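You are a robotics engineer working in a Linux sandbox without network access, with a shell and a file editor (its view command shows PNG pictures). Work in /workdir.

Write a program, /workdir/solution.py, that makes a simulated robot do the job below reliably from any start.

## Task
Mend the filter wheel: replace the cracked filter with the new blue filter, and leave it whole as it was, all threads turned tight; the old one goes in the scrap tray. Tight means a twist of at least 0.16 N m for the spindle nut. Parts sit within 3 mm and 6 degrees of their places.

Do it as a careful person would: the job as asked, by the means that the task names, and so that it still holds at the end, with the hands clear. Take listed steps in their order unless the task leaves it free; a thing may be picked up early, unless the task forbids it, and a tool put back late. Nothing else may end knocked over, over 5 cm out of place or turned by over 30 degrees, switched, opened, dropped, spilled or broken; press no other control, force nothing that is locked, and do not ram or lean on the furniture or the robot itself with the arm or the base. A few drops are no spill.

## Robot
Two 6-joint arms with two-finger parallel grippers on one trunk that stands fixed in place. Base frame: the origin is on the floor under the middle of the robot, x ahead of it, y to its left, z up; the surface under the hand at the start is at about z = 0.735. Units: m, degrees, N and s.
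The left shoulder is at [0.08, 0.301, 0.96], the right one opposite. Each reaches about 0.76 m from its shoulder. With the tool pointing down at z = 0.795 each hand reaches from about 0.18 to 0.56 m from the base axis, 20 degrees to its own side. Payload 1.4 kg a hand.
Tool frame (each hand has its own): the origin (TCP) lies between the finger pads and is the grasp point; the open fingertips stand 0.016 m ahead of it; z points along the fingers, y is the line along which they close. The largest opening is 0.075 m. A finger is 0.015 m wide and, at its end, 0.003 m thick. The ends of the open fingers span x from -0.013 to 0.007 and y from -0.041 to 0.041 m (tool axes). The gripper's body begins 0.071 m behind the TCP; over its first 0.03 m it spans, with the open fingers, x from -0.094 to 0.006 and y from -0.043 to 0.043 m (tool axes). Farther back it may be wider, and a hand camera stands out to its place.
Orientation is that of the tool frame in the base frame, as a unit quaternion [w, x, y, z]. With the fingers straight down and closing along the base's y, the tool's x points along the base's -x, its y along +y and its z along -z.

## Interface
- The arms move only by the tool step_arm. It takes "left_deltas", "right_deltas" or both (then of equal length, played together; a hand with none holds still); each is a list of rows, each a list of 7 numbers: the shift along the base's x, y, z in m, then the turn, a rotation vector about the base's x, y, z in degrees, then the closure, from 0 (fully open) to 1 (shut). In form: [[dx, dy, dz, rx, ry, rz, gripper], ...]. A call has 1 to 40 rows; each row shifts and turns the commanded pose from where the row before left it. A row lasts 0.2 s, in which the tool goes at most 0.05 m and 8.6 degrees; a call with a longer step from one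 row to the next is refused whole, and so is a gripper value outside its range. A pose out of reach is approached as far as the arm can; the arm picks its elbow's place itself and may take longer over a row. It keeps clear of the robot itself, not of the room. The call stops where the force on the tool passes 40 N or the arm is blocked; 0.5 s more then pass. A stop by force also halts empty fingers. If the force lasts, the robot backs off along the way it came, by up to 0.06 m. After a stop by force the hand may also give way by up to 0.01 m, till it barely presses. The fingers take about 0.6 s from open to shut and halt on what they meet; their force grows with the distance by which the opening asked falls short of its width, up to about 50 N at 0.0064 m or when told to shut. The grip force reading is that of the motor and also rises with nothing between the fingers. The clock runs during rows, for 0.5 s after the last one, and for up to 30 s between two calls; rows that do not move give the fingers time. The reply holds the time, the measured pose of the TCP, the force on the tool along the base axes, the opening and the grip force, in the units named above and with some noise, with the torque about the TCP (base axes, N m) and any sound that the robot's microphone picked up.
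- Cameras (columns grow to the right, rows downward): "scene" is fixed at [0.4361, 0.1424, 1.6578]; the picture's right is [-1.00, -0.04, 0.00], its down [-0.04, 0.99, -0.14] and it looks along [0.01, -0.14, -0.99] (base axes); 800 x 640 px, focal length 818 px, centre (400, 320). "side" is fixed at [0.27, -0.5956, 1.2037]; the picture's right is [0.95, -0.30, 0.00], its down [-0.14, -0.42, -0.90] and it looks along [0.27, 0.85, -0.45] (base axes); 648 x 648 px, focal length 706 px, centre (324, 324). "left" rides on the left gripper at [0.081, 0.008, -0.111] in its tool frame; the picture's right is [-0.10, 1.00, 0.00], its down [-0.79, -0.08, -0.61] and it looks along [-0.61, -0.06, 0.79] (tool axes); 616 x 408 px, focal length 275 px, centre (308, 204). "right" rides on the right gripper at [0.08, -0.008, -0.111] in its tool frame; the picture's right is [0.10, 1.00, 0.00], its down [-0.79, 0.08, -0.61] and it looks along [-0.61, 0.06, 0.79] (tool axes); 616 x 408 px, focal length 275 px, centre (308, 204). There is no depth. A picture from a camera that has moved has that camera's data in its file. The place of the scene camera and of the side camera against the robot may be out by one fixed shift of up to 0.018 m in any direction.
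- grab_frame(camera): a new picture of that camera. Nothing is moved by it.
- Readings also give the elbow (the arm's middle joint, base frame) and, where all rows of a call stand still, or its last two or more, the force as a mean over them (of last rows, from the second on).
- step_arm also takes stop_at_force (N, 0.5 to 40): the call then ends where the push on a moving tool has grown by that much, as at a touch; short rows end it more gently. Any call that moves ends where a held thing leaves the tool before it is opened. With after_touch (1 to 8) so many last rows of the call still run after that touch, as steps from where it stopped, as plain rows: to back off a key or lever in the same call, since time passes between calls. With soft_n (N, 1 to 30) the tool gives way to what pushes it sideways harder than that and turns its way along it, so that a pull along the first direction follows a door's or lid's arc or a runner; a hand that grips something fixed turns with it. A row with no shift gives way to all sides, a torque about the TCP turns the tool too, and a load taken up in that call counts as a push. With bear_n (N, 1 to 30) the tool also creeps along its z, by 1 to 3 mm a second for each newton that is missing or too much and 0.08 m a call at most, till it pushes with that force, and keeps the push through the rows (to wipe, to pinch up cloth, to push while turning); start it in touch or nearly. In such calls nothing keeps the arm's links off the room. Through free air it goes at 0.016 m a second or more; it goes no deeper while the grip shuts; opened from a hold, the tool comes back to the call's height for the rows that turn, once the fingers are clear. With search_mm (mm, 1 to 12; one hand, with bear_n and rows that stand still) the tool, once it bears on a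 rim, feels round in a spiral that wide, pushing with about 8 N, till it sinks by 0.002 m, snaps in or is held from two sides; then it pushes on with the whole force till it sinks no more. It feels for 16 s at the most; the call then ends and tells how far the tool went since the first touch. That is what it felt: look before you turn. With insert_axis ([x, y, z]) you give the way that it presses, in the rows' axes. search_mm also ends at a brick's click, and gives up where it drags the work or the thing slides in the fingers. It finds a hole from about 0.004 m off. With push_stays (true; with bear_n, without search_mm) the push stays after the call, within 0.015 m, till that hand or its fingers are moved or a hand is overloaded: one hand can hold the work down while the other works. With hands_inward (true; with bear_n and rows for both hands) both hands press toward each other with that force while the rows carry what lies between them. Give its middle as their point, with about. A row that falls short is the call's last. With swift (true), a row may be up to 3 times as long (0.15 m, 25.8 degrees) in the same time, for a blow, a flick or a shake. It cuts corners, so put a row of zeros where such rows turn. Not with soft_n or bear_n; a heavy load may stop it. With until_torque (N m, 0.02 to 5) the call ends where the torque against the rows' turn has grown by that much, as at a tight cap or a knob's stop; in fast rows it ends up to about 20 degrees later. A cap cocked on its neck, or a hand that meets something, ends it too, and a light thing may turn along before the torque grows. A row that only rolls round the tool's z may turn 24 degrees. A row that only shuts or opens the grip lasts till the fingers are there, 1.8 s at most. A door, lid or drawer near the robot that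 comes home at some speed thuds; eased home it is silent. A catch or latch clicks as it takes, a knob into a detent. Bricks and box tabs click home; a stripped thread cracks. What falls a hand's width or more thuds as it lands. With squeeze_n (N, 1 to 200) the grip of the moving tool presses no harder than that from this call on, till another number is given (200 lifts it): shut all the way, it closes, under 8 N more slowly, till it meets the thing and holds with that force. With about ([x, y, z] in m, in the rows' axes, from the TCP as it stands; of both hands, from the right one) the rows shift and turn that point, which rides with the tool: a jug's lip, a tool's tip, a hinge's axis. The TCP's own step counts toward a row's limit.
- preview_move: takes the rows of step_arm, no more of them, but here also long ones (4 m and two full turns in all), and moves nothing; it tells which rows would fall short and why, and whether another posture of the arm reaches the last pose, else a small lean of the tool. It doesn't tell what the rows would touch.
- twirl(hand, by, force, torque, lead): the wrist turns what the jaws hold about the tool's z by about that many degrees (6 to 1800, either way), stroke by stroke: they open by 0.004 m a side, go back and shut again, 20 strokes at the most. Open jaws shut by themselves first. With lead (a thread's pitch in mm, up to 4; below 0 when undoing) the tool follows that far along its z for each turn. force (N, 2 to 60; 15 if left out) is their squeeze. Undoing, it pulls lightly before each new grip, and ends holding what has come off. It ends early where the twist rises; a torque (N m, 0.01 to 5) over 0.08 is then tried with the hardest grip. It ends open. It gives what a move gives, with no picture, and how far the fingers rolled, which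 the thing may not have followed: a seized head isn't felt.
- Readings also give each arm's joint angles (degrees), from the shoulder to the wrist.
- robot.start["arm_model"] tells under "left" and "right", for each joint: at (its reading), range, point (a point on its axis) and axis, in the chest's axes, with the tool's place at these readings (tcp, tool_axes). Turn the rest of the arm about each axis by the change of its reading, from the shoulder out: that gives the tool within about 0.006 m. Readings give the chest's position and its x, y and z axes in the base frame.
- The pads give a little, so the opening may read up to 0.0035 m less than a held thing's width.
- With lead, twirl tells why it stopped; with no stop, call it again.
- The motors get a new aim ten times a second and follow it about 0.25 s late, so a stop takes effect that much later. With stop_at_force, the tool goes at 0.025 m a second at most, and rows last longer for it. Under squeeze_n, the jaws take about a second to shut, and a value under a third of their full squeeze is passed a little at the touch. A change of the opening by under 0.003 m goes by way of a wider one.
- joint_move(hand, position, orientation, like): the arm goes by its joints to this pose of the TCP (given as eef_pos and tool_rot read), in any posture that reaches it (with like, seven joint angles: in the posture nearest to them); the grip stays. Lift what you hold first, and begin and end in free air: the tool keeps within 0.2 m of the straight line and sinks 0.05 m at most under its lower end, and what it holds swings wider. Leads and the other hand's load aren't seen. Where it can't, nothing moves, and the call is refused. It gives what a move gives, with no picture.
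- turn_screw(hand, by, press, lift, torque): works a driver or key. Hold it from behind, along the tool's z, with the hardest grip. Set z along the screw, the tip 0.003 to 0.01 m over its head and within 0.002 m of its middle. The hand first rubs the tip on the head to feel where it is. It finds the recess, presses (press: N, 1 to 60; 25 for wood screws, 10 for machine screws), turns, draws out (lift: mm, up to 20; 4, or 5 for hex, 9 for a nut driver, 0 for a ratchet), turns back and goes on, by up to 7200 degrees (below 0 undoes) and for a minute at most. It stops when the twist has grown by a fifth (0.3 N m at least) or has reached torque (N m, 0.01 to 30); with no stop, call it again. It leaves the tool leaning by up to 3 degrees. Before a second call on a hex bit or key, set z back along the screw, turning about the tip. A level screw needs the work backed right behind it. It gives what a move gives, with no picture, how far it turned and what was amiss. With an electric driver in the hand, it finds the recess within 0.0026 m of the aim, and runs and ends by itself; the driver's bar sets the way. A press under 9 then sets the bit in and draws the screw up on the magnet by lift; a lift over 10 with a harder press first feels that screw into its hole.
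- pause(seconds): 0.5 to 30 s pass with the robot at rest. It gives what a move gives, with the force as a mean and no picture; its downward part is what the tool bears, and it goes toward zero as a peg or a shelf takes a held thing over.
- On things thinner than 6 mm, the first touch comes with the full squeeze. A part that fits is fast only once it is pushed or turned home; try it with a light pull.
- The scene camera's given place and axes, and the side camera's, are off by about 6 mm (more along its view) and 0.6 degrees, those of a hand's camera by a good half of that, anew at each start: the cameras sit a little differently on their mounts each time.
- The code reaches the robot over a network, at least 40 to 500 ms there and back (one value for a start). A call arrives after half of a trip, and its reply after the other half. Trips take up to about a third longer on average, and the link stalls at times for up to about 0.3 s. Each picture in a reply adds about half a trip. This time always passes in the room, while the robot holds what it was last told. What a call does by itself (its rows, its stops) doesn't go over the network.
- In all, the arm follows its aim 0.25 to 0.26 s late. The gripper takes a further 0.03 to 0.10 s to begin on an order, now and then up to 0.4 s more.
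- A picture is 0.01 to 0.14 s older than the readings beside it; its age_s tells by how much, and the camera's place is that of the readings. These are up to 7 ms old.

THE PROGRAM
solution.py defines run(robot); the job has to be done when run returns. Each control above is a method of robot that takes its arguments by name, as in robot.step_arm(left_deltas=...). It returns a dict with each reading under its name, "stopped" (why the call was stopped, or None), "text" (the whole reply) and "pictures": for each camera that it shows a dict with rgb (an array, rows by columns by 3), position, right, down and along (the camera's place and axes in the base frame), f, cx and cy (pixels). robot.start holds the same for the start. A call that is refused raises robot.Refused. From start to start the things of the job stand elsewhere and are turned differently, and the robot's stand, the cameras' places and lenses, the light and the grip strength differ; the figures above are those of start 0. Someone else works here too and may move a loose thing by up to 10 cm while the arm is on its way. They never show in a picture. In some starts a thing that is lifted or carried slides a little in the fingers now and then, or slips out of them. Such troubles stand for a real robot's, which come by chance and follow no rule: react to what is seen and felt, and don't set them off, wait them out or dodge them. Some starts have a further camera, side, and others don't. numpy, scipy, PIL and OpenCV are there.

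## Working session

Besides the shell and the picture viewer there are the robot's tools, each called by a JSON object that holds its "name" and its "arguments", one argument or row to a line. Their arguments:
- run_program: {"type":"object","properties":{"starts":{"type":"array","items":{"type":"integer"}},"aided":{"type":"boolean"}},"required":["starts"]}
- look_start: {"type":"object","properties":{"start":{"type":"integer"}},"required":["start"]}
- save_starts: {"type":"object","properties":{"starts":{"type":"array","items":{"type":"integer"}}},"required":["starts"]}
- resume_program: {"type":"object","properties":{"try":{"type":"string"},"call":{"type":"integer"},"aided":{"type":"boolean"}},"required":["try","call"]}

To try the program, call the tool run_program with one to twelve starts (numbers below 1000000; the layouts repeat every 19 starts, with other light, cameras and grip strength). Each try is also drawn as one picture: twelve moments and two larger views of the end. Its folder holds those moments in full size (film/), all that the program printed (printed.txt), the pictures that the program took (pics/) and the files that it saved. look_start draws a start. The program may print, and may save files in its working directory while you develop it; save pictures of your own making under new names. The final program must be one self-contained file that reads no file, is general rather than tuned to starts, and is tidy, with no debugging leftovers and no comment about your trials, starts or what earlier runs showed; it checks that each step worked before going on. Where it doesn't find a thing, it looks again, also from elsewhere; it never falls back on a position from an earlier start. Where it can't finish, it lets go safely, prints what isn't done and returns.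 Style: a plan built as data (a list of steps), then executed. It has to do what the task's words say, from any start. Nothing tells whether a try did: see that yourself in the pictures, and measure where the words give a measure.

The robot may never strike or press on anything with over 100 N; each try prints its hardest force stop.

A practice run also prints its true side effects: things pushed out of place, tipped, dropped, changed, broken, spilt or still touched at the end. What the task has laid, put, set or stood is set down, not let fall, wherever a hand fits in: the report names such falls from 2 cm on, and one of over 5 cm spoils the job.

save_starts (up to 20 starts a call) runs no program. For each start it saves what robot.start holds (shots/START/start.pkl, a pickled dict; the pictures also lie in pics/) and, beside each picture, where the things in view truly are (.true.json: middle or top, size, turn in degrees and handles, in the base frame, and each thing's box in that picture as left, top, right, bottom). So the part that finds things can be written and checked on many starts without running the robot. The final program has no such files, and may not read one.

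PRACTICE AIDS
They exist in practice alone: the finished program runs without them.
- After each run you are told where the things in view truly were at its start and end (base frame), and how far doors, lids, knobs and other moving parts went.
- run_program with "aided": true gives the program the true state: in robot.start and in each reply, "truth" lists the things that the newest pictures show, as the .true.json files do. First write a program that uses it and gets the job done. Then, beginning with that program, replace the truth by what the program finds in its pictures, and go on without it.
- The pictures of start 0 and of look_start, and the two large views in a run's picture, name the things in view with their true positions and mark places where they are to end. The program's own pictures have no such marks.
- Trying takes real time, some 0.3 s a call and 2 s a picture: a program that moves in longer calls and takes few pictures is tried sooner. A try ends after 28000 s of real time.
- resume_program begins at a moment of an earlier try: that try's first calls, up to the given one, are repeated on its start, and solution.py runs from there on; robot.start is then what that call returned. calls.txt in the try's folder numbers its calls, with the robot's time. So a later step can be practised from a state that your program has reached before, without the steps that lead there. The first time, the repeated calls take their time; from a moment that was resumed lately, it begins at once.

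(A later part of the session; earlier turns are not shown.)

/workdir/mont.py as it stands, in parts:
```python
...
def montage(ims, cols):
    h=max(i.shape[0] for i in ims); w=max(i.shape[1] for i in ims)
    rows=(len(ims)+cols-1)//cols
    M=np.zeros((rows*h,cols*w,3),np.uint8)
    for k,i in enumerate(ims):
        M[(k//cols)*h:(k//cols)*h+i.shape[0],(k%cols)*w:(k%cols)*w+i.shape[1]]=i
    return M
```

{"name": "run_program", "arguments": {
  "starts": [200,201,202,203,204,205,206,207,208,209,210,211]
}}

```text
start 200: the program ran to its end; ended at 1089 s after 865 calls; force stops 0; side effects: none; picture: runs/038_start200/film.png
truly, at the start (base frame, m): filter module middle [0.517, 0.167, 0.786], turned -118.0 degrees; blue filter middle [0.643, -0.03, 0.744], turned 171.0 degrees; baffle ring middle [0.478, 0.188, 0.786], turned -118.0 degrees; teal filter middle [0.479, 0.143, 0.776], turned -118.0 degrees; baffle ring middle [0.479, 0.143, 0.786], turned -118.0 degrees; green filter middle [0.519, 0.122, 0.776], turned -118.0 degrees; baffle ring middle [0.519, 0.122, 0.786], turned -118.0 degrees; yellow filter middle [0.557, 0.146, 0.776], turned -118.0 degrees; baffle ring middle [0.557, 0.146, 0.786], turned -118.0 degrees; red filter middle [0.555, 0.191, 0.776], turned -118.0 degrees; baffle ring middle [0.555, 0.191, 0.786], turned -118.0 degrees; purple filter middle [0.516, 0.212, 0.776], turned -118.0 degrees; baffle ring middle [0.516, 0.212, 0.786], turned -118.0 degrees; wheel cover middle [0.517, 0.167, 0.801], turned -118.0 degrees; belt pulley middle [0.517, 0.167, 0.818], turned -118.0 degrees; spindle nut middle [0.517, 0.167, 0.834], turned -118.0 degrees
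truly, at the end (base frame, m): filter module middle [0.517, 0.167, 0.786], turned -118.0 degrees; blue filter middle [0.477, 0.188, 0.776], turned -160.0 degrees; baffle ring middle [0.477, 0.188, 0.786], turned -118.0 degrees; teal filter middle [0.479, 0.142, 0.776], turned -117.0 degrees; baffle ring middle [0.479, 0.142, 0.786], turned -118.0 degrees; green filter middle [0.519, 0.122, 0.776], turned -118.0 degrees; baffle ring middle [0.519, 0.122, 0.786], turned -118.0 degrees; yellow filter middle [0.557, 0.146, 0.776], turned -118.0 degrees; baffle ring middle [0.557, 0.146, 0.786], turned -118.0 degrees; red filter middle [0.555, 0.191, 0.776], turned -118.0 degrees; baffle ring middle [0.555, 0.191, 0.786], turned -118.0 degrees; purple filter middle [0.515, 0.212, 0.776], turned -118.0 degrees; baffle ring middle [0.515, 0.211, 0.786], turned -118.0 degrees; wheel cover middle [0.517, 0.166, 0.801], turned -118.0 degrees; belt pulley middle [0.517, 0.167, 0.818], turned -117.0 degrees; spindle nut middle [0.517, 0.167, 0.834], turned 0.0 degrees
Done.

start 201: the program ran to its end; ended at 1724 s after 1117 calls; force stops 0; side effects: none; picture: runs/038_start201/film.png
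truly, at the start (base frame, m): filter module middle [0.511, 0.062, 0.786], turned -103.0 degrees; blue filter middle [0.552, -0.119, 0.744], turned -127.0 degrees; baffle ring middle [0.468, 0.072, 0.786], turned -103.0 degrees; teal filter middle [0.481, 0.029, 0.776], turned -103.0 degrees; baffle ring middle [0.481, 0.029, 0.786], turned -103.0 degrees; green filter middle [0.525, 0.02, 0.776], turned -103.0 degrees; baffle ring middle [0.525, 0.02, 0.786], turned -103.0 degrees; yellow filter middle [0.555, 0.053, 0.776], turned -103.0 degrees; baffle ring middle [0.555, 0.053, 0.786], turned -103.0 degrees; red filter middle [0.542, 0.096, 0.776], turned -103.0 degrees; baffle ring middle [0.542, 0.095, 0.786], turned -103.0 degrees; purple filter middle [0.498, 0.105, 0.776], turned -103.0 degrees; baffle ring middle [0.498, 0.105, 0.786], turned -103.0 degrees; wheel cover middle [0.511, 0.062, 0.801], turned -103.0 degrees; belt pulley middle [0.511, 0.062, 0.818], turned -103.0 degrees; spindle nut middle [0.511, 0.062, 0.834], turned -103.0 degrees
truly, at the end (base frame, m): filter module middle [0.511, 0.063, 0.786], turned -103.0 degrees; blue filter middle [0.468, 0.072, 0.776], turned -129.0 degrees; baffle ring middle [0.468, 0.073, 0.786], turned -102.0 degrees; teal filter middle [0.481, 0.03, 0.776], turned -104.0 degrees; baffle ring middle [0.481, 0.03, 0.786], turned -104.0 degrees; green filter middle [0.525, 0.02, 0.776], turned -103.0 degrees; baffle ring middle [0.525, 0.02, 0.786], turned -102.0 degrees; yellow filter middle [0.555, 0.052, 0.776], turned -100.0 degrees; baffle ring middle [0.556, 0.055, 0.788], turned -101.0 degrees; red filter middle [0.543, 0.095, 0.776], turned -103.0 degrees; baffle ring middle [0.543, 0.095, 0.786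], turned -104.0 degrees; purple filter middle [0.499, 0.106, 0.776], turned -103.0 degrees; baffle ring middle [0.499, 0.106, 0.786], turned -104.0 degrees; wheel cover middle [0.512, 0.063, 0.802], turned -102.0 degrees; belt pulley middle [0.511, 0.062, 0.819], turned -92.0 degrees; spindle nut middle [0.511, 0.063, 0.835], turned 93.0 degrees
scrap cracked filter: the cracked filter is not where it was
fit spindle nut: the spindle nut stands proud of its seat
Done.

start 202: the program ran to its end; ended at 457 s after 372 calls; force stops 0; side effects: none; picture: runs/038_start202/film.png
truly, at the start (base frame, m): filter module middle [0.537, 0.092, 0.786], turned -91.0 degrees; blue filter middle [0.541, -0.088, 0.744], turned 133.0 degrees; baffle ring middle [0.492, 0.093, 0.786], turned -91.0 degrees; teal filter middle [0.514, 0.054, 0.776], turned -91.0 degrees; baffle ring middle [0.514, 0.054, 0.786], turned -91.0 degrees; baffle ring middle [0.559, 0.053, 0.786], turned -91.0 degrees; yellow filter middle [0.582, 0.092, 0.776], turned -91.0 degrees; baffle ring middle [0.582, 0.092, 0.786], turned -91.0 degrees; red filter middle [0.56, 0.131, 0.776], turned -91.0 degrees; baffle ring middle [0.56, 0.131, 0.786], turned -91.0 degrees; purple filter middle [0.515, 0.132, 0.776], turned -91.0 degrees; baffle ring middle [0.515, 0.132, 0.786], turned -91.0 degrees; wheel cover middle [0.537, 0.092, 0.801], turned -91.0 degrees; belt pulley middle [0.537, 0.092, 0.818], turned -91.0 degrees; spindle nut middle [0.537, 0.092, 0.834], turned -91.0 degrees; cracked filter middle [0.492, 0.093, 0.776], turned -91.0 degrees
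truly, at the end (base frame, m): filter module middle [0.537, 0.092, 0.786], turned -91.0 degrees; blue filter middle [0.541, -0.088, 0.744], turned 133.0 degrees; baffle ring middle [0.379, 0.105, 0.743], turned -90.0 degrees; teal filter middle [0.514, 0.054, 0.776], turned -91.0 degrees; baffle ring middle [0.514, 0.054, 0.786], turned -91.0 degrees; green filter middle [0.559, 0.053, 0.776], turned -91.0 degrees; baffle ring middle [0.559, 0.053, 0.786], turned -91.0 degrees; yellow filter middle [0.582, 0.092, 0.776], turned -91.0 degrees; baffle ring middle [0.581, 0.092, 0.786], turned -91.0 degrees; red filter middle [0.56, 0.131, 0.776], turned -91.0 degrees; baffle ring middle [0.56, 0.131, 0.786], turned -91.0 degrees; purple filter middle [0.515, 0.132, 0.776], turned -91.0 degrees; baffle ring middle [0.515, 0.132, 0.786], turned -91.0 degrees; wheel cover middle [0.32, 0.005, 0.745], turned -90.0 degrees; belt pulley middle [0.511, 0.35, 0.742], turned -101.0 degrees; spindle nut middle [0.48, 0.272, 0.744], turned -85.0 degrees
scrap cracked filter: the cracked filter is out of reach
scrap cracked filter: the cracked filter is out of reach
scrap cracked filter: the cracked filter is out of reach
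scrap cracked filter: the cracked filter is out of reach
scrap cracked filter: the cracked filter is out of reach
scrap cracked filter: the cracked filter is out of reach
scrap cracked filter: the cracked filter is out of reach
scrap cracked filter: the cracked filter is out of reach
Not done: scrap cracked filter; fit new filter; fit baffle ring; fit wheel cover; fit belt pulley; fit spindle nut; tighten spindle nut; withdraw

start 203: the program ran to its end; ended at 1167 s after 823 calls; force stops 0; side effects: none; picture: runs/038_start203/film.png
truly, at the start (base frame, m): filter module middle [0.51, 0.287, 0.786], turned -144.0 degrees; blue filter middle [0.499, -0.011, 0.744], turned -99.0 degrees; baffle ring middle [0.483, 0.323, 0.786], turned -144.0 degrees; teal filter middle [0.465, 0.282, 0.776], turned -144.0 degrees; baffle ring middle [0.465, 0.282, 0.786], turned -144.0 degrees; green filter middle [0.492, 0.246, 0.776], turned -144.0 degrees; baffle ring middle [0.492, 0.246, 0.786], turned -144.0 degrees; yellow filter middle [0.536, 0.25, 0.776], turned -144.0 degrees; baffle ring middle [0.536, 0.25, 0.786], turned -144.0 degrees; red filter middle [0.555, 0.292, 0.776], turned -144.0 degrees; baffle ring middle [0.555, 0.292, 0.786], turned -144.0 degrees; purple filter middle [0.528, 0.328, 0.776], turned -144.0 degrees; baffle ring middle [0.528, 0.328, 0.786], turned -144.0 degrees; wheel cover middle [0.51, 0.287, 0.801], turned -144.0 degrees; belt pulley middle [0.51, 0.287, 0.818], turned -144.0 degrees; spindle nut middle [0.51, 0.287, 0.834], turned -144.0 degrees
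truly, at the end (base frame, m): filter module middle [0.51, 0.287, 0.786], turned -144.0 degrees; blue filter middle [0.483, 0.323, 0.776], turned -99.0 degrees; baffle ring middle [0.483, 0.323, 0.786], turned -175.0 degrees; teal filter middle [0.465, 0.282, 0.776], turned -144.0 degrees; baffle ring middle [0.466, 0.282, 0.786], turned -144.0 degrees; green filter middle [0.492, 0.246, 0.776], turned -144.0 degrees; baffle ring middle [0.492, 0.246, 0.786], turned -144.0 degrees; yellow filter middle [0.536, 0.251, 0.776], turned -144.0 degrees; baffle ring middle [0.536, 0.251, 0.786], turned -144.0 degrees; red filter middle [0.554, 0.292, 0.776], turned -144.0 degrees; baffle ring middle [0.554, 0.292, 0.786], turned -144.0 degrees; purple filter middle [0.528, 0.328, 0.776], turned -144.0 degrees; baffle ring middle [0.528, 0.328, 0.786], turned -144.0 degrees; wheel cover middle [0.51, 0.286, 0.801], turned -144.0 degrees; belt pulley middle [0.51, 0.287, 0.818], turned -144.0 degrees; spindle nut middle [0.51, 0.287, 0.834], turned -65.0 degrees
Done.

start 204: the program ran to its end; ended at 1201 s after 809 calls; force stops 0; side effects: none; picture: runs/038_start204/film.png
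truly, at the start (base frame, m): filter module middle [0.434, 0.322, 0.786], turned -32.0 degrees; blue filter middle [0.52, -0.087, 0.744], turned -47.0 degrees; baffle ring middle [0.41, 0.284, 0.786], turned -32.0 degrees; teal filter middle [0.455, 0.282, 0.776], turned -32.0 degrees; baffle ring middle [0.455, 0.282, 0.786], turned -32.0 degrees; green filter middle [0.479, 0.32, 0.776], turned -32.0 degrees; baffle ring middle [0.478, 0.32, 0.786], turned -32.0 degrees; yellow filter middle [0.458, 0.36, 0.776], turned -32.0 degrees; baffle ring middle [0.458, 0.36, 0.786], turned -32.0 degrees; red filter middle [0.413, 0.362, 0.776], turned -32.0 degrees; baffle ring middle [0.413, 0.362, 0.786], turned -32.0 degrees; purple filter middle [0.389, 0.324, 0.776], turned -32.0 degrees; baffle ring middle [0.389, 0.324, 0.786], turned -32.0 degrees; wheel cover middle [0.434, 0.322, 0.801], turned -32.0 degrees; belt pulley middle [0.434, 0.322, 0.818], turned -32.0 degrees; spindle nut middle [0.434, 0.322, 0.834], turned -32.0 degrees
truly, at the end (base frame, m): filter module middle [0.434, 0.322, 0.786], turned -32.0 degrees; blue filter middle [0.41, 0.284, 0.776], turned -51.0 degrees; baffle ring middle [0.409, 0.285, 0.786], turned -33.0 degrees; teal filter middle [0.454, 0.282, 0.776], turned -32.0 degrees; baffle ring middle [0.454, 0.282, 0.786], turned -32.0 degrees; green filter middle [0.478, 0.32, 0.776], turned -32.0 degrees; baffle ring middle [0.478, 0.32, 0.786], turned -32.0 degrees; yellow filter middle [0.457, 0.36, 0.776], turned -32.0 degrees; baffle ring middle [0.457, 0.36, 0.786], turned -32.0 degrees; red filter middle [0.412, 0.362, 0.776], turned -32.0 degrees; baffle ring middle [0.413, 0.361, 0.786], turned -32.0 degrees; purple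 filter middle [0.389, 0.324, 0.776], turned -32.0 degrees; baffle ring middle [0.389, 0.324, 0.786], turned -32.0 degrees; wheel cover middle [0.434, 0.322, 0.801], turned -32.0 degrees; belt pulley middle [0.433, 0.322, 0.818], turned -32.0 degrees; spindle nut middle [0.434, 0.322, 0.834], turned 78.0 degrees
Done.

start 205: the program ran to its end; ended at 1138 s after 835 calls; force stops 0; side effects: none; picture: runs/038_start205/film.png
truly, at the start (base frame, m): filter module middle [0.435, 0.244, 0.786], turned -96.0 degrees; blue filter middle [0.543, -0.016, 0.744], turned -7.0 degrees; baffle ring middle [0.39, 0.249, 0.786], turned -96.0 degrees; teal filter middle [0.409, 0.208, 0.776], turned -96.0 degrees; baffle ring middle [0.409, 0.208, 0.786], turned -96.0 degrees; green filter middle [0.454, 0.203, 0.776], turned -96.0 degrees; baffle ring middle [0.454, 0.204, 0.786], turned -96.0 degrees; yellow filter middle [0.48, 0.24, 0.776], turned -96.0 degrees; baffle ring middle [0.48, 0.24, 0.786], turned -96.0 degrees; red filter middle [0.461, 0.281, 0.776], turned -96.0 degrees; baffle ring middle [0.461, 0.281, 0.786], turned -96.0 degrees; purple filter middle [0.417, 0.285, 0.776], turned -96.0 degrees; baffle ring middle [0.417, 0.285, 0.786], turned -96.0 degrees; wheel cover middle [0.435, 0.244, 0.801], turned -96.0 degrees; belt pulley middle [0.435, 0.244, 0.818], turned -96.0 degrees; spindle nut middle [0.435, 0.244, 0.834], turned -96.0 degrees
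truly, at the end (base frame, m): filter module middle [0.435, 0.245, 0.786], turned -96.0 degrees; blue filter middle [0.39, 0.249, 0.776], turned -7.0 degrees; baffle ring middle [0.39, 0.249, 0.786], turned -96.0 degrees; teal filter middle [0.409, 0.208, 0.776], turned -96.0 degrees; baffle ring middle [0.409, 0.208, 0.786], turned -96.0 degrees; green filter middle [0.453, 0.204, 0.776], turned -96.0 degrees; baffle ring middle [0.453, 0.204, 0.786], turned -96.0 degrees; yellow filter middle [0.48, 0.24, 0.776], turned -96.0 degrees; baffle ring middle [0.48, 0.24, 0.786], turned -96.0 degrees; red filter middle [0.461, 0.281, 0.776], turned -96.0 degrees; baffle ring middle [0.461, 0.281, 0.786], turned -96.0 degrees; purple filter middle [0.417, 0.285, 0.776], turned -96.0 degrees; baffle ring middle [0.417, 0.285, 0.786], turned -96.0 degrees; wheel cover middle [0.435, 0.245, 0.801], turned -96.0 degrees; belt pulley middle [0.435, 0.244, 0.818], turned -96.0 degrees; spindle nut middle [0.435, 0.245, 0.834], turned 10.0 degrees
set aside wheel cover: the wheel cover slipped out of the fingers
fit new filter: the new filter has moved
Done.

start 206: the program ran to its end; ended at 1061 s after 829 calls; force stops 0; side effects: none; picture: runs/038_start206/film.png
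truly, at the start (base frame, m): filter module middle [0.481, 0.211, 0.786], turned -115.0 degrees; blue filter middle [0.666, 0.096, 0.744], turned -72.0 degrees; baffle ring middle [0.44, 0.229, 0.786], turned -115.0 degrees; teal filter middle [0.445, 0.185, 0.776], turned -115.0 degrees; baffle ring middle [0.445, 0.185, 0.786], turned -115.0 degrees; green filter middle [0.486, 0.166, 0.776], turned -115.0 degrees; baffle ring middle [0.486, 0.166, 0.786], turned -115.0 degrees; yellow filter middle [0.522, 0.192, 0.776], turned -115.0 degrees; baffle ring middle [0.522, 0.192, 0.786], turned -115.0 degrees; red filter middle [0.518, 0.237, 0.776], turned -115.0 degrees; baffle ring middle [0.518, 0.237, 0.786], turned -115.0 degrees; purple filter middle [0.477, 0.256, 0.776], turned -115.0 degrees; baffle ring middle [0.477, 0.255, 0.786], turned -115.0 degrees; wheel cover middle [0.481, 0.211, 0.801], turned -115.0 degrees; belt pulley middle [0.481, 0.211, 0.818], turned -115.0 degrees; spindle nut middle [0.481, 0.211, 0.834], turned -115.0 degrees
truly, at the end (base frame, m): filter module middle [0.481, 0.211, 0.786], turned -115.0 degrees; blue filter middle [0.44, 0.23, 0.776], turned -103.0 degrees; baffle ring middle [0.44, 0.23, 0.786], turned -115.0 degrees; teal filter middle [0.445, 0.185, 0.776], turned -115.0 degrees; baffle ring middle [0.445, 0.185, 0.786], turned -115.0 degrees; green filter middle [0.486, 0.166, 0.776], turned -114.0 degrees; baffle ring middle [0.486, 0.166, 0.786], turned -115.0 degrees; yellow filter middle [0.522, 0.192, 0.776], turned -115.0 degrees; baffle ring middle [0.522, 0.192, 0.786], turned -114.0 degrees; red filter middle [0.518, 0.237, 0.776], turned -115.0 degrees; baffle ring middle [0.518, 0.237, 0.786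], turned -114.0 degrees; purple filter middle [0.477, 0.255, 0.776], turned -114.0 degrees; baffle ring middle [0.477, 0.255, 0.786], turned -115.0 degrees; wheel cover middle [0.482, 0.211, 0.801], turned -114.0 degrees; belt pulley middle [0.481, 0.211, 0.818], turned -115.0 degrees; spindle nut middle [0.481, 0.211, 0.834], turned 0.0 degrees
Done.

start 207: the program ran to its end; ended at 1224 s after 875 calls; force stops 0; side effects: none; picture: runs/038_start207/film.png
truly, at the start (base frame, m): filter module middle [0.407, 0.19, 0.786], turned -89.0 degrees; blue filter middle [0.631, 0.137, 0.744], turned -133.0 degrees; baffle ring middle [0.362, 0.19, 0.786], turned -89.0 degrees; teal filter middle [0.385, 0.151, 0.776], turned -89.0 degrees; baffle ring middle [0.385, 0.151, 0.786], turned -89.0 degrees; green filter middle [0.43, 0.151, 0.776], turned -89.0 degrees; baffle ring middle [0.43, 0.151, 0.786], turned -90.0 degrees; yellow filter middle [0.452, 0.19, 0.776], turned -89.0 degrees; baffle ring middle [0.452, 0.19, 0.786], turned -89.0 degrees; red filter middle [0.43, 0.229, 0.776], turned -89.0 degrees; baffle ring middle [0.43, 0.229, 0.786], turned -89.0 degrees; purple filter middle [0.385, 0.229, 0.776], turned -89.0 degrees; baffle ring middle [0.385, 0.229, 0.786], turned -90.0 degrees; wheel cover middle [0.407, 0.19, 0.801], turned -89.0 degrees; belt pulley middle [0.407, 0.19, 0.818], turned -89.0 degrees; spindle nut middle [0.407, 0.19, 0.834], turned -89.0 degrees
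truly, at the end (base frame, m): filter module middle [0.407, 0.19, 0.786], turned -89.0 degrees; blue filter middle [0.362, 0.189, 0.776], turned -133.0 degrees; baffle ring middle [0.362, 0.189, 0.786], turned -90.0 degrees; teal filter middle [0.385, 0.151, 0.776], turned -90.0 degrees; baffle ring middle [0.386, 0.151, 0.786], turned -90.0 degrees; green filter middle [0.43, 0.151, 0.776], turned -89.0 degrees; baffle ring middle [0.43, 0.152, 0.786], turned -90.0 degrees; yellow filter middle [0.452, 0.19, 0.776], turned -90.0 degrees; baffle ring middle [0.452, 0.19, 0.786], turned -89.0 degrees; red filter middle [0.43, 0.229, 0.776], turned -90.0 degrees; baffle ring middle [0.429, 0.229, 0.786], turned -90.0 degrees; purple filter middle [0.385, 0.229, 0.776], turned -90.0 degrees; baffle ring middle [0.385, 0.228, 0.786], turned -90.0 degrees; wheel cover middle [0.407, 0.19, 0.801], turned -90.0 degrees; belt pulley middle [0.407, 0.19, 0.818], turned -90.0 degrees; spindle nut middle [0.407, 0.19, 0.834], turned 28.0 degrees
Done.

start 208: the program ran to its end; ended at 1101 s after 934 calls; force stops 0; side effects: none; picture: runs/038_start208/film.png
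truly, at the start (base frame, m): filter module middle [0.457, 0.169, 0.786], turned -85.0 degrees; blue filter middle [0.535, -0.04, 0.744], turned 107.0 degrees; baffle ring middle [0.412, 0.165, 0.786], turned -85.0 degrees; teal filter middle [0.438, 0.128, 0.776], turned -85.0 degrees; baffle ring middle [0.438, 0.128, 0.786], turned -85.0 degrees; green filter middle [0.483, 0.132, 0.776], turned -85.0 degrees; baffle ring middle [0.483, 0.132, 0.786], turned -85.0 degrees; yellow filter middle [0.502, 0.173, 0.776], turned -85.0 degrees; baffle ring middle [0.502, 0.173, 0.786], turned -85.0 degrees; red filter middle [0.476, 0.21, 0.776], turned -85.0 degrees; baffle ring middle [0.476, 0.21, 0.786], turned -85.0 degrees; purple filter middle [0.431, 0.206, 0.776], turned -85.0 degrees; baffle ring middle [0.431, 0.206, 0.786], turned -85.0 degrees; wheel cover middle [0.457, 0.169, 0.801], turned -85.0 degrees; belt pulley middle [0.457, 0.169, 0.818], turned -85.0 degrees; spindle nut middle [0.457, 0.169, 0.834], turned -85.0 degrees
truly, at the end (base frame, m): filter module middle [0.457, 0.169, 0.786], turned -85.0 degrees; blue filter middle [0.413, 0.165, 0.776], turned 106.0 degrees; baffle ring middle [0.413, 0.165, 0.786], turned -85.0 degrees; teal filter middle [0.438, 0.128, 0.776], turned -85.0 degrees; baffle ring middle [0.438, 0.129, 0.786], turned -85.0 degrees; green filter middle [0.482, 0.132, 0.776], turned -85.0 degrees; baffle ring middle [0.482, 0.132, 0.786], turned -85.0 degrees; yellow filter middle [0.502, 0.173, 0.776], turned -85.0 degrees; baffle ring middle [0.501, 0.173, 0.786], turned -85.0 degrees; red filter middle [0.476, 0.209, 0.776], turned -85.0 degrees; baffle ring middle [0.476, 0.209, 0.786], turned -85.0 degrees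; purple filter middle [0.431, 0.206, 0.776], turned -85.0 degrees; baffle ring middle [0.431, 0.207, 0.786], turned -85.0 degrees; wheel cover middle [0.457, 0.169, 0.801], turned -86.0 degrees; belt pulley middle [0.457, 0.169, 0.818], turned -85.0 degrees; spindle nut middle [0.457, 0.169, 0.834], turned 23.0 degrees
Done.

start 209: the program ran to its end; ended at 1072 s after 899 calls; force stops 0; side effects: none; picture: runs/038_start209/film.png
truly, at the start (base frame, m): filter module middle [0.49, 0.202, 0.786], turned -94.0 degrees; blue filter middle [0.583, 0.045, 0.744], turned -150.0 degrees; baffle ring middle [0.445, 0.205, 0.786], turned -94.0 degrees; teal filter middle [0.465, 0.165, 0.776], turned -94.0 degrees; baffle ring middle [0.465, 0.165, 0.786], turned -94.0 degrees; green filter middle [0.51, 0.162, 0.776], turned -94.0 degrees; baffle ring middle [0.51, 0.162, 0.786], turned -94.0 degrees; yellow filter middle [0.535, 0.199, 0.776], turned -94.0 degrees; baffle ring middle [0.535, 0.199, 0.786], turned -94.0 degrees; red filter middle [0.515, 0.239, 0.776], turned -94.0 degrees; baffle ring middle [0.515, 0.239, 0.786], turned -94.0 degrees; purple filter middle [0.47, 0.242, 0.776], turned -94.0 degrees; baffle ring middle [0.47, 0.242, 0.786], turned -94.0 degrees; wheel cover middle [0.49, 0.202, 0.801], turned -94.0 degrees; belt pulley middle [0.49, 0.202, 0.818], turned -94.0 degrees; spindle nut middle [0.49, 0.202, 0.834], turned -94.0 degrees
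truly, at the end (base frame, m): filter module middle [0.49, 0.202, 0.786], turned -94.0 degrees; blue filter middle [0.445, 0.205, 0.776], turned -150.0 degrees; baffle ring middle [0.446, 0.205, 0.786], turned -94.0 degrees; teal filter middle [0.465, 0.165, 0.776], turned -94.0 degrees; baffle ring middle [0.465, 0.165, 0.786], turned -94.0 degrees; green filter middle [0.51, 0.162, 0.776], turned -94.0 degrees; baffle ring middle [0.509, 0.163, 0.786], turned -94.0 degrees; yellow filter middle [0.535, 0.199, 0.776], turned -94.0 degrees; baffle ring middle [0.535, 0.199, 0.786], turned -94.0 degrees; red filter middle [0.515, 0.239, 0.776], turned -94.0 degrees; baffle ring middle [0.515, 0.239, 0.786], turned -94.0 degrees; purple filter middle [0.47, 0.242, 0.776], turned -94.0 degrees; baffle ring middle [0.47, 0.242, 0.786], turned -94.0 degrees; wheel cover middle [0.49, 0.202, 0.801], turned -94.0 degrees; belt pulley middle [0.489, 0.202, 0.818], turned -94.0 degrees; spindle nut middle [0.49, 0.202, 0.834], turned 26.0 degrees
Done.

start 210: the program ran to its end; ended at 1220 s after 1015 calls; force stops 0; side effects: none; picture: runs/038_start210/film.png
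truly, at the start (base frame, m): filter module middle [0.514, 0.092, 0.786], turned -55.0 degrees; blue filter middle [0.579, -0.062, 0.744], turned -6.0 degrees; baffle ring middle [0.477, 0.066, 0.786], turned -55.0 degrees; teal filter middle [0.518, 0.047, 0.776], turned -55.0 degrees; baffle ring middle [0.518, 0.047, 0.786], turned -55.0 degrees; green filter middle [0.555, 0.072, 0.776], turned -55.0 degrees; baffle ring middle [0.555, 0.072, 0.786], turned -55.0 degrees; yellow filter middle [0.551, 0.117, 0.776], turned -55.0 degrees; baffle ring middle [0.551, 0.117, 0.786], turned -55.0 degrees; red filter middle [0.51, 0.136, 0.776], turned -55.0 degrees; baffle ring middle [0.51, 0.136, 0.786], turned -55.0 degrees; purple filter middle [0.473, 0.111, 0.776], turned -55.0 degrees; baffle ring middle [0.473, 0.111, 0.786], turned -55.0 degrees; wheel cover middle [0.514, 0.092, 0.801], turned -55.0 degrees; belt pulley middle [0.514, 0.092, 0.818], turned -55.0 degrees; spindle nut middle [0.514, 0.092, 0.834], turned -55.0 degrees
truly, at the end (base frame, m): filter module middle [0.514, 0.092, 0.786], turned -55.0 degrees; blue filter middle [0.477, 0.066, 0.776], turned -8.0 degrees; baffle ring middle [0.477, 0.066, 0.786], turned -55.0 degrees; teal filter middle [0.518, 0.047, 0.776], turned -55.0 degrees; baffle ring middle [0.518, 0.047, 0.786], turned -55.0 degrees; green filter middle [0.555, 0.073, 0.776], turned -55.0 degrees; baffle ring middle [0.554, 0.073, 0.786], turned -55.0 degrees; yellow filter middle [0.551, 0.117, 0.776], turned -55.0 degrees; baffle ring middle [0.551, 0.117, 0.786], turned -55.0 degrees; red filter middle [0.51, 0.136, 0.776], turned -55.0 degrees; baffle ring middle [0.51, 0.136, 0.786], turned -55.0 degrees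; purple filter middle [0.473, 0.111, 0.776], turned -55.0 degrees; baffle ring middle [0.474, 0.11, 0.786], turned -55.0 degrees; wheel cover middle [0.514, 0.091, 0.801], turned -54.0 degrees; belt pulley middle [0.514, 0.091, 0.818], turned -19.0 degrees; spindle nut middle [0.514, 0.092, 0.834], turned 30.0 degrees
Done.

start 211: the program ran to its end; ended at 1205 s after 804 calls; force stops 0; side effects: none; picture: runs/038_start211/film.png
truly, at the start (base frame, m): filter module middle [0.512, 0.176, 0.786], turned -125.0 degrees; blue filter middle [0.564, -0.073, 0.744], turned 121.0 degrees; baffle ring middle [0.476, 0.202, 0.786], turned -125.0 degrees; teal filter middle [0.472, 0.157, 0.776], turned -125.0 degrees; baffle ring middle [0.472, 0.157, 0.786], turned -125.0 degrees; green filter middle [0.509, 0.132, 0.776], turned -125.0 degrees; baffle ring middle [0.509, 0.132, 0.786], turned -125.0 degrees; yellow filter middle [0.549, 0.151, 0.776], turned -125.0 degrees; baffle ring middle [0.549, 0.151, 0.786], turned -125.0 degrees; red filter middle [0.553, 0.195, 0.776], turned -125.0 degrees; baffle ring middle [0.553, 0.195, 0.786], turned -125.0 degrees; purple filter middle [0.516, 0.221, 0.776], turned -125.0 degrees; baffle ring middle [0.516, 0.221, 0.786], turned -125.0 degrees; wheel cover middle [0.512, 0.176, 0.801], turned -125.0 degrees; belt pulley middle [0.512, 0.176, 0.818], turned -125.0 degrees; spindle nut middle [0.512, 0.176, 0.834], turned -125.0 degrees
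truly, at the end (base frame, m): filter module middle [0.512, 0.176, 0.786], turned -125.0 degrees; blue filter middle [0.475, 0.202, 0.776], turned 126.0 degrees; baffle ring middle [0.475, 0.201, 0.786], turned -125.0 degrees; teal filter middle [0.472, 0.157, 0.776], turned -125.0 degrees; baffle ring middle [0.472, 0.157, 0.786], turned -125.0 degrees; green filter middle [0.508, 0.132, 0.776], turned -125.0 degrees; baffle ring middle [0.509, 0.132, 0.786], turned -125.0 degrees; yellow filter middle [0.549, 0.151, 0.776], turned -125.0 degrees; baffle ring middle [0.549, 0.151, 0.786], turned -125.0 degrees; red filter middle [0.553, 0.195, 0.776], turned -125.0 degrees; baffle ring middle [0.553, 0.195, 0.786], turned -125.0 degrees; purple filter middle [0.516, 0.221, 0.776], turned -125.0 degrees; baffle ring middle [0.516, 0.221, 0.786], turned -125.0 degrees; wheel cover middle [0.513, 0.176, 0.801], turned -124.0 degrees; belt pulley middle [0.512, 0.176, 0.818], turned -117.0 degrees; spindle nut middle [0.512, 0.176, 0.834], turned -119.0 degrees
fit new filter: the new filter has moved
Done.
```

View /workdir/runs/038_start202/film.png

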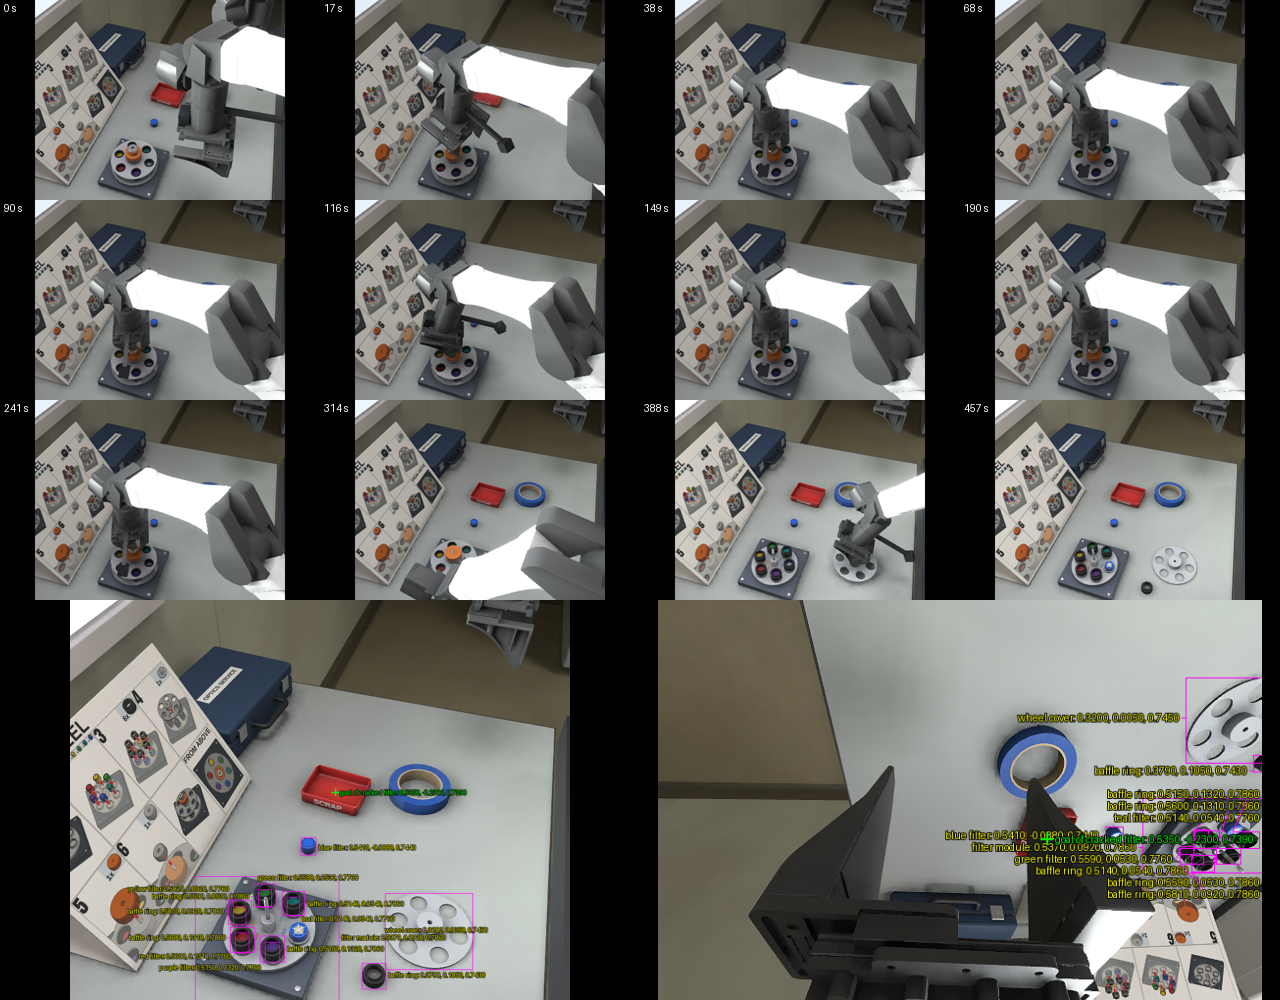

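View /workdir/runs/038_start201/film.png

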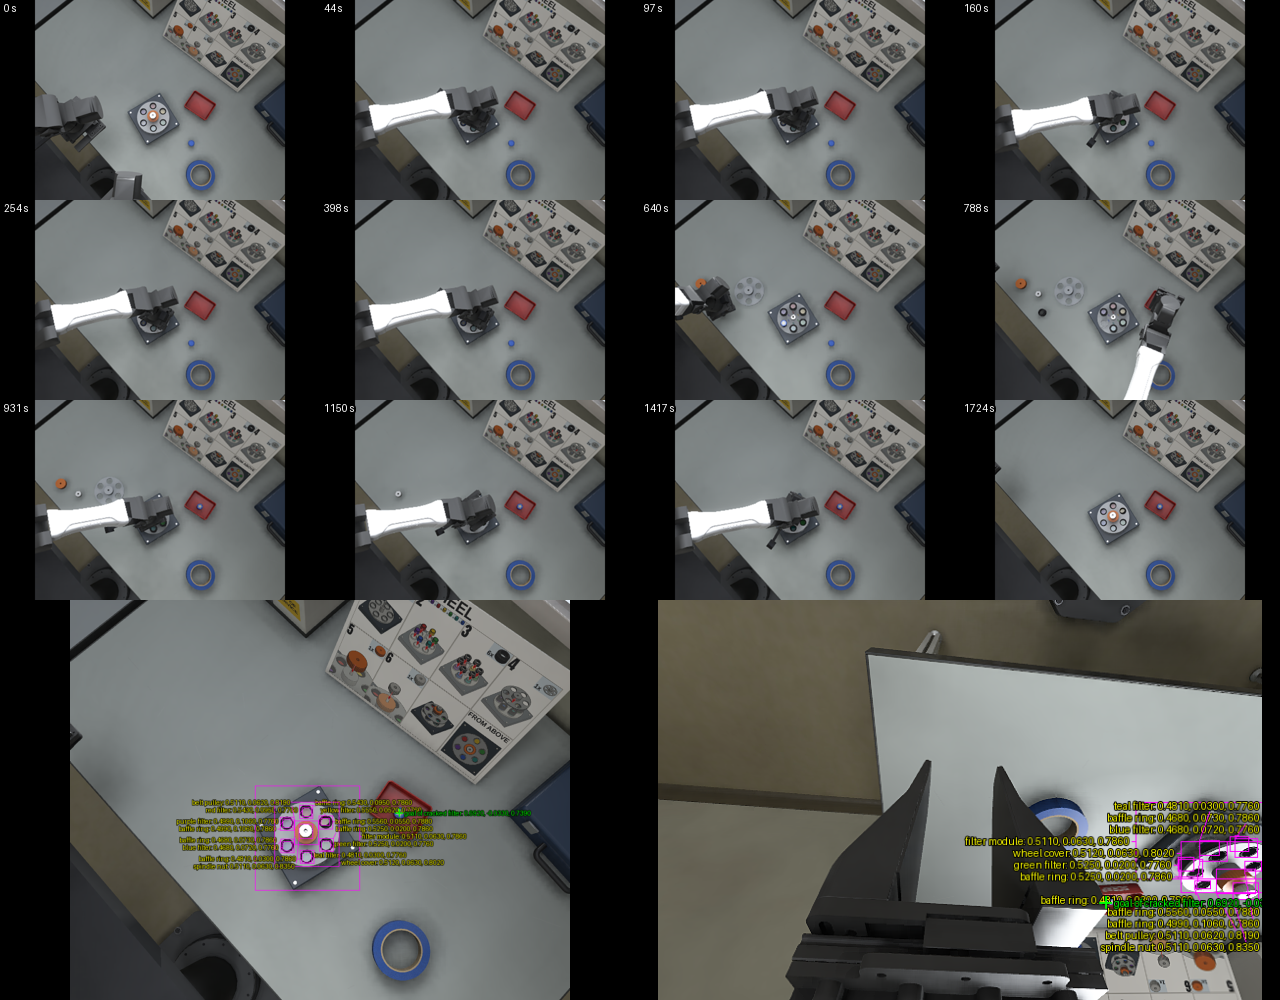

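```bash
cd /workdir; ls runs/038_start201 | head; ls runs/038_start201/pics | wc -l; awk '{print $1,$4,$5,$6,$7,$8,$9,$10,$11,$12,$13,$14,$15,$16}' t14.out | grep -v "now False" | wc -l; grep "\[\] " t14.out | grep -v "now False"; echo; grep -v "\[\] " t14.out | sed 's/.* m\(0\.[0-9]*\).*/\1 &/' | sort | head -24 | cut -c6-
```

```text
calls.txt
film
film.png
pics
printed.txt
solution.py
534
94
43 034_start2 spindle n was 2 now 2 m0.70 z0.3 tilt0 [] 4s
50 034_start24 cracked f was 0 now 0 m0.72 z1.2 tilt0 [] 3s
64 034_start3 cracked f was 0 now 0 m0.70 z2.3 tilt0 [] 3s
105 034_start8 cracked f was 1 now 1 m0.58 z8.1 tilt0 [] 2s
114 034_start9 cracked f was 0 now 0 m0.75 z1.8 tilt0 [] 3s
137 037_start10 spindle n was 1 now 0 m0.57 z-0.7 tilt0 [] 4s
182 037_start12 cracked f was 0 now 0 m0.83 z2.8 tilt0 [] 5s
225 037_start2 spindle n was 2 now 0 m0.53 z54.1 tilt0 [] 34s
229 037_start4 spindle n was 2 now 2 m0.53 z50.9 tilt0 [] 37s

15 034_start0 baffle ri was 2 now False m0.44 [(51, 0)] 12s
160 037_start11 baffle ri was False now 0 m0.50 z50.3 tilt0 [(51, 0)] 12s
21 034_start0 baffle ri was False now 0 m0.50 z48.2 tilt0 [(51, 0)] 20s
143 037_start11 baffle ri was False now 0 m0.51 z49.9 tilt0 [(51, 0)] 11s
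16 034_start0 baffle ri was False now 1 m0.52 z23.3 tilt0 [(51, 0)] 3s
47 034_start2 spindle n was 1 now 1 m0.52 z-3.2 tilt0 [(13, 90)] 6s
11 034_start0 baffle ri was 0 now 0 m0.55 z47.6 tilt0 [(51, 0)] 12s
152 037_start11 baffle ri was False now 0 m0.56 z23.6 tilt0 [(30, 0)] 13s
3 033_start15 spindle n was 1 now 1 m0.57 z-5.2 tilt0 [(13, 90)] 3s
4 033_start18 spindle n was 1 now 1 m0.57 z-3.2 tilt0 [(13, 90)] 4s
209 037_start14 spindle n was 1 now 1 m0.59 z2.1 tilt0 [(13, 90)] 12s
48 034_start2 spindle n was 1 now 1 m0.59 z-3.6 tilt0 [(13, 90)] 4s
161 037_start11 baffle ri was False now 0 m0.60 z23.7 tilt0 [(30, 0)] 14s
7 033_start7 spindle n was 1 now 1 m0.60 z-2.8 tilt0 [(13, 90)] 4s
70 034_start4 spindle n was 1 now 1 m0.60 z-1.1 tilt0 [(13, 90)] 4s
210 037_start14 spindle n was 1 now 1 m0.61 z0.8 tilt0 [(13, 90)] 4s
2 033_start0 spindle n was 1 now 1 m0.62 z-1.2 tilt0 [(13, 90)] 4s
53 034_start24 spindle n was 1 now 1 m0.62 z-1.9 tilt0 [(13, 90)] 4s
74 034_start6 spindle n was 0 now 0 m0.63 z-2.1 tilt0 [(9, 0)] 6s
170 037_start11 baffle ri was False now 0 m0.65 z23.5 tilt0 [(30, 0)] 14s
212 037_start14 cracked f was 0 now 0 m0.66 z26.7 tilt0 [(41, 0)] 1s
42 034_start2 spindle n was 2 now 2 m0.66 z1.5 tilt0 [(9, 180)] 7s
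144 037_start11 baffle ri was False now 0 m0.67 z23.5 tilt0 [(30, 0)] 12s
31 034_start1 spindle n was 0 now 0 m0.67 z-2.0 tilt0 [(9, 0)] 9s
```

```bash
cd /workdir && head -c 600 runs/038_start201/calls.txt; ls runs/038_start201/pics | head -8; ls runs/038_start201/pics | tail -3; grep -n "grab" runs/038_start201/calls.txt | awk '{printf "%s ", $0; if (NR%6==0) print ""}' | cut -c1-250 | sed -n 12,30p; cat mont.py
```

```text
1 3.0 s step_arm
2 6.7 s step_arm
3 7.2 s grab_frame
4 9.7 s step_arm
5 11.2 s step_arm
6 11.6 s grab_frame
7 13.3 s step_arm
8 13.8 s grab_frame
9 18.4 s step_arm
10 18.8 s grab_frame
11 21.4 s step_arm
12 21.7 s grab_frame
13 25.1 s step_arm
14 25.5 s grab_frame
15 29.9 s step_arm
16 30.3 s grab_frame
17 32.5 s step_arm
18 37.1 s step_arm
19 37.5 s grab_frame
20 39.5 s step_arm
21 39.9 s grab_frame
22 41.7 s step_arm
23 42.0 s grab_frame
24 44.0 s step_arm
25 44.4 s grab_frame
26 46.0 s step_arm
27 46.4 s grab_frame
28 47.8 s step_arm
29 48.3 s grab_frame
30 50.5 s step_arm
31 53.8 s step_ar000_left.json
000_left.png
000_right.json
000_right.png
000_scene.json
000_scene.png
000_side.json
000_side.png
991_left.png
998_left.json
998_left.png
290:290 466.4 s grab_frame 292:292 468.4 s grab_frame 294:294 470.6 s grab_frame 296:296 472.6 s grab_frame 298:298 474.4 s grab_frame 300:300 476.2 s grab_frame 
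302:302 479.0 s grab_frame 305:305 487.6 s grab_frame 323:323 508.4 s grab_frame 327:327 517.0 s grab_frame 329:329 519.4 s grab_frame 331:331 521.6 s grab_frame 
333:333 523.7 s grab_frame 335:335 526.0 s grab_frame 337:337 527.8 s grab_frame 339:339 530.6 s grab_frame 343:343 540.3 s grab_frame 362:362 563.0 s grab_frame 
365:365 569.7 s grab_frame 367:367 572.2 s grab_frame 369:369 574.2 s grab_frame 371:371 576.5 s grab_frame 373:373 578.5 s grab_frame 375:375 580.6 s grab_frame 
380:380 589.3 s grab_frame 401:401 614.3 s grab_frame 404:404 643.0 s grab_frame 406:406 645.4 s grab_frame 408:408 647.6 s grab_frame 410:410 649.9 s grab_frame 
412:412 651.8 s grab_frame 414:414 654.3 s grab_frame 417:417 659.3 s grab_frame 436:436 681.8 s grab_frame 440:440 708.1 s grab_frame 442:442 710.1 s grab_frame 
444:444 715.5 s grab_frame 446:446 718.3 s grab_frame 448:448 726.8 s grab_frame 450:450 730.0 s grab_frame 453:453 734.5 s grab_frame 455:455 736.8 s grab_frame 
457:457 738.7 s grab_frame 459:459 740.9 s grab_frame 461:461 742.8 s grab_frame 463:463 744.5 s grab_frame 465:465 746.2 s grab_frame 467:467 748.5 s grab_frame 
471:471 756.1 s grab_frame 472:472 756.7 s grab_frame 493:493 781.5 s grab_frame 494:494 782.3 s grab_frame 498:498 793.9 s grab_frame 501:501 805.2 s grab_frame 
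503:503 807.6 s grab_frame 505:505 809.7 s grab_frame 507:507 811.7 s grab_frame 509:509 813.6 s grab_frame 511:511 815.4 s grab_frame 513:513 817.3 s grab_frame 
515:515 819.7 s grab_frame 520:520 828.0 s grab_frame 539:539 850.2 s grab_frame 543:543 863.4 s grab_frame 545:545 865.7 s grab_frame 547:547 867.8 s grab_frame 
549:549 870.0 s grab_frame 551:551 871.9 s grab_frame 553:553 873.6 s grab_frame 555:555 875.4 s grab_frame 557:557 877.7 s grab_frame 560:560 882.8 s grab_frame 
562:562 885.2 s grab_frame 564:564 887.4 s grab_frame 566:566 889.3 s grab_frame 568:568 891.1 s grab_frame 570:570 893.1 s grab_frame 578:578 901.9 s grab_frame 
581:581 906.4 s grab_frame 584:584 914.2 s grab_frame 586:586 916.8 s grab_frame 588:588 918.8 s grab_frame 590:590 920.8 s grab_frame 592:592 922.8 s grab_frame 
594:594 925.2 s grab_frame 597:597 931.4 s grab_frame 599:599 934.1 s grab_frame 601:601 936.4 s grab_frame 603:603 938.2 s grab_frame 613:613 948.9 s grab_frame 
616:616 953.1 s grab_frame 619:619 959.0 s grab_frame 621:621 961.4 s grab_frame 623:623 963.4 s grab_frame 625:625 965.8 s grab_frame 627:627 967.7 s grab_frame 
629:629 970.5 s grab_frame 633:633 977.9 s grab_frame 635:635 980.4 s grab_frame 637:637 982.4 s grab_frame 639:639 984.2 s grab_frame 641:641 986.1 s grab_frame 
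643:643 988.1 s grab_frame 645:645 989.9 s grab_frame 654:654 1007.3 s grab_frame 656:656 1010.0 s grab_frame 658:658 1012.1 s grab_frame 660:660 1014.1 s grab_frame 
662:662 1015.9 s grab_frame 697:697 1077.8 s grab_frame 700:700 1082.7 s grab_frame 705:705 1093.8 s grab_frame 707:707 1096.2 s grab_frame 709:709 1098.1 s grab_frame 
import cv2, numpy as np
def montage(ims, cols):
    h=max(i.shape[0] for i in ims); w=max(i.shape[1] for i in ims)
    rows=(len(ims)+cols-1)//cols
    M=np.zeros((rows*h,cols*w,3),np.uint8)
    for k,i in enumerate(ims):
        M[(k//cols)*h:(k//cols)*h+i.shape[0],(k%cols)*w:(k%cols)*w+i.shape[1]]=i
    return M
```

```bash
cd /workdir && cat > pm.py <<'EOF'
import sys,glob,cv2,numpy as np
from mont import montage
run=glob.glob('runs/'+sys.argv[1]+'*')[0];x0,y0,x1,y1=map(int,sys.argv[3:7]);z=float(sys.argv[7]);ims=[]
for i in sys.argv[2].split(','):
    f=glob.glob(f'{run}/pics/{int(i):03d}_*.png')[0];im=cv2.imread(f)[y0:y1,x0:x1];im=(255*(im/255.)**.7).astype(np.uint8)
    im=cv2.resize(im,None,fx=z,fy=z,interpolation=cv2.INTER_CUBIC);cv2.putText(im,i,(4,18),0,.6,(0,255,255),2);ims.append(im)
cv2.imwrite('v/a.png',montage(ims,int(sys.argv[8])))
EOF
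python3 pm.py 038_start201 375,404,414,440,543,619,633,635,641,645,654,656,662,697,700 170 40 450 260 1.15 5
```

```text
Traceback (most recent call last):
  File "/workdir/pm.py", line 5, in <module>
    f=glob.glob(f'{run}/pics/{int(i):03d}_*.png')[0];im=cv2.imread(f)[y0:y1,x0:x1];im=(255*(im/255.)**.7).astype(np.uint8)
      ~~~~~~~~~~~~~~~~~~~~~~~~~~~~~~~~~~~~~~~~~~~^^^
IndexError: list index out of range
```

View /workdir/v/a.png

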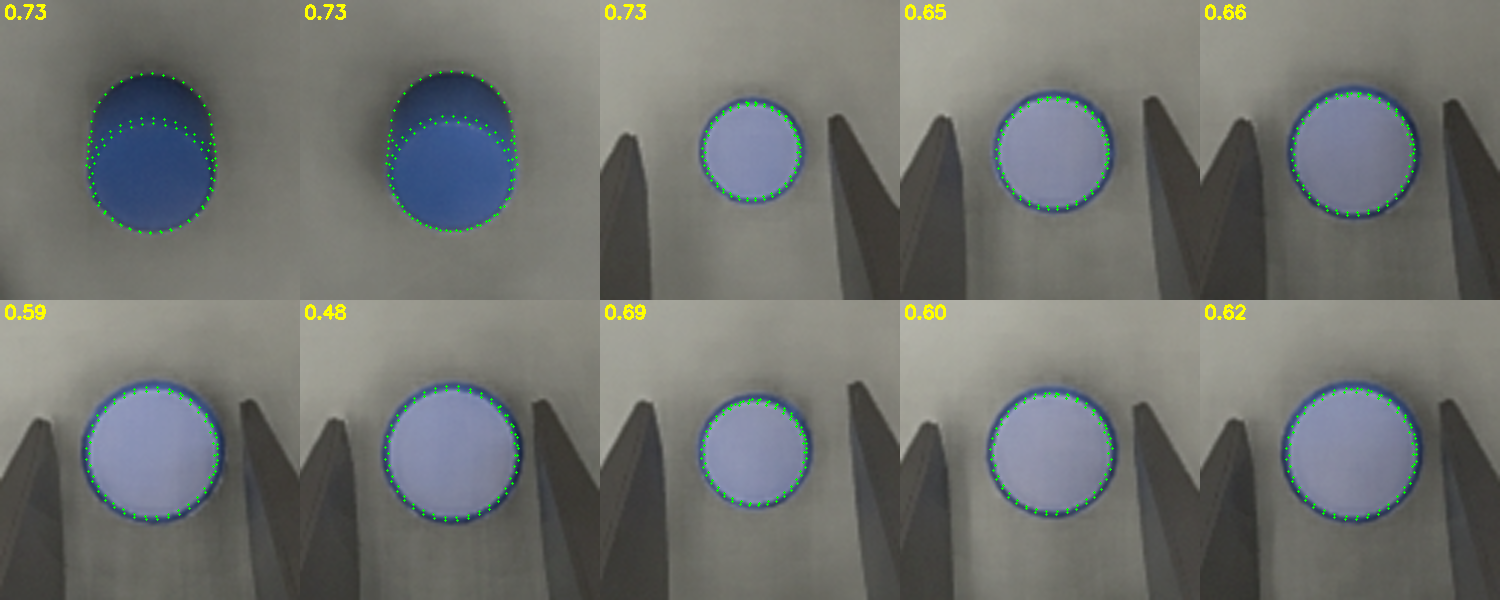

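```bash
cd /workdir && ls runs/038_start201/pics/*.png | sed 's/.*\///; s/_left.png//' | sort -n | awk '$1+0>370 && $1+0<760' | tr '\n' ' '
```

```text
372 374 376 378 380 382 386 406 409 411 413 416 418 420 425 447 451 453 455 457 459 461 464 484 488_right.png 491_right.png 493_right.png 495_right.png 497_right.png 499_right.png 502_right.png 504_right.png 506_right.png 508_right.png 510_right.png 512_right.png 514_right.png 517_right.png 521_right.png 522_right.png 543_right.png 544_right.png 549_scene.png 552_right.png 554_right.png 556_right.png 558_right.png 560_right.png 562_right.png 564_right.png 566_right.png 571_right.png 591_right.png 595 597 599 601 603 605 607 609 613 615 617 619 621 623 631 634 637 639 641 643 645 647 651 653 655 657 667 670 673 675 677 679 681 683 687 689 692 694 696 698 700 709 711 713 715 717 753 756 
```

```bash
cd /workdir && python3 pm.py 038_start201 409,418,451,461,613,673,687,689,696,700,709,711,717,753,756 170 40 450 260 1.15 5
```

```text
(no output)
```

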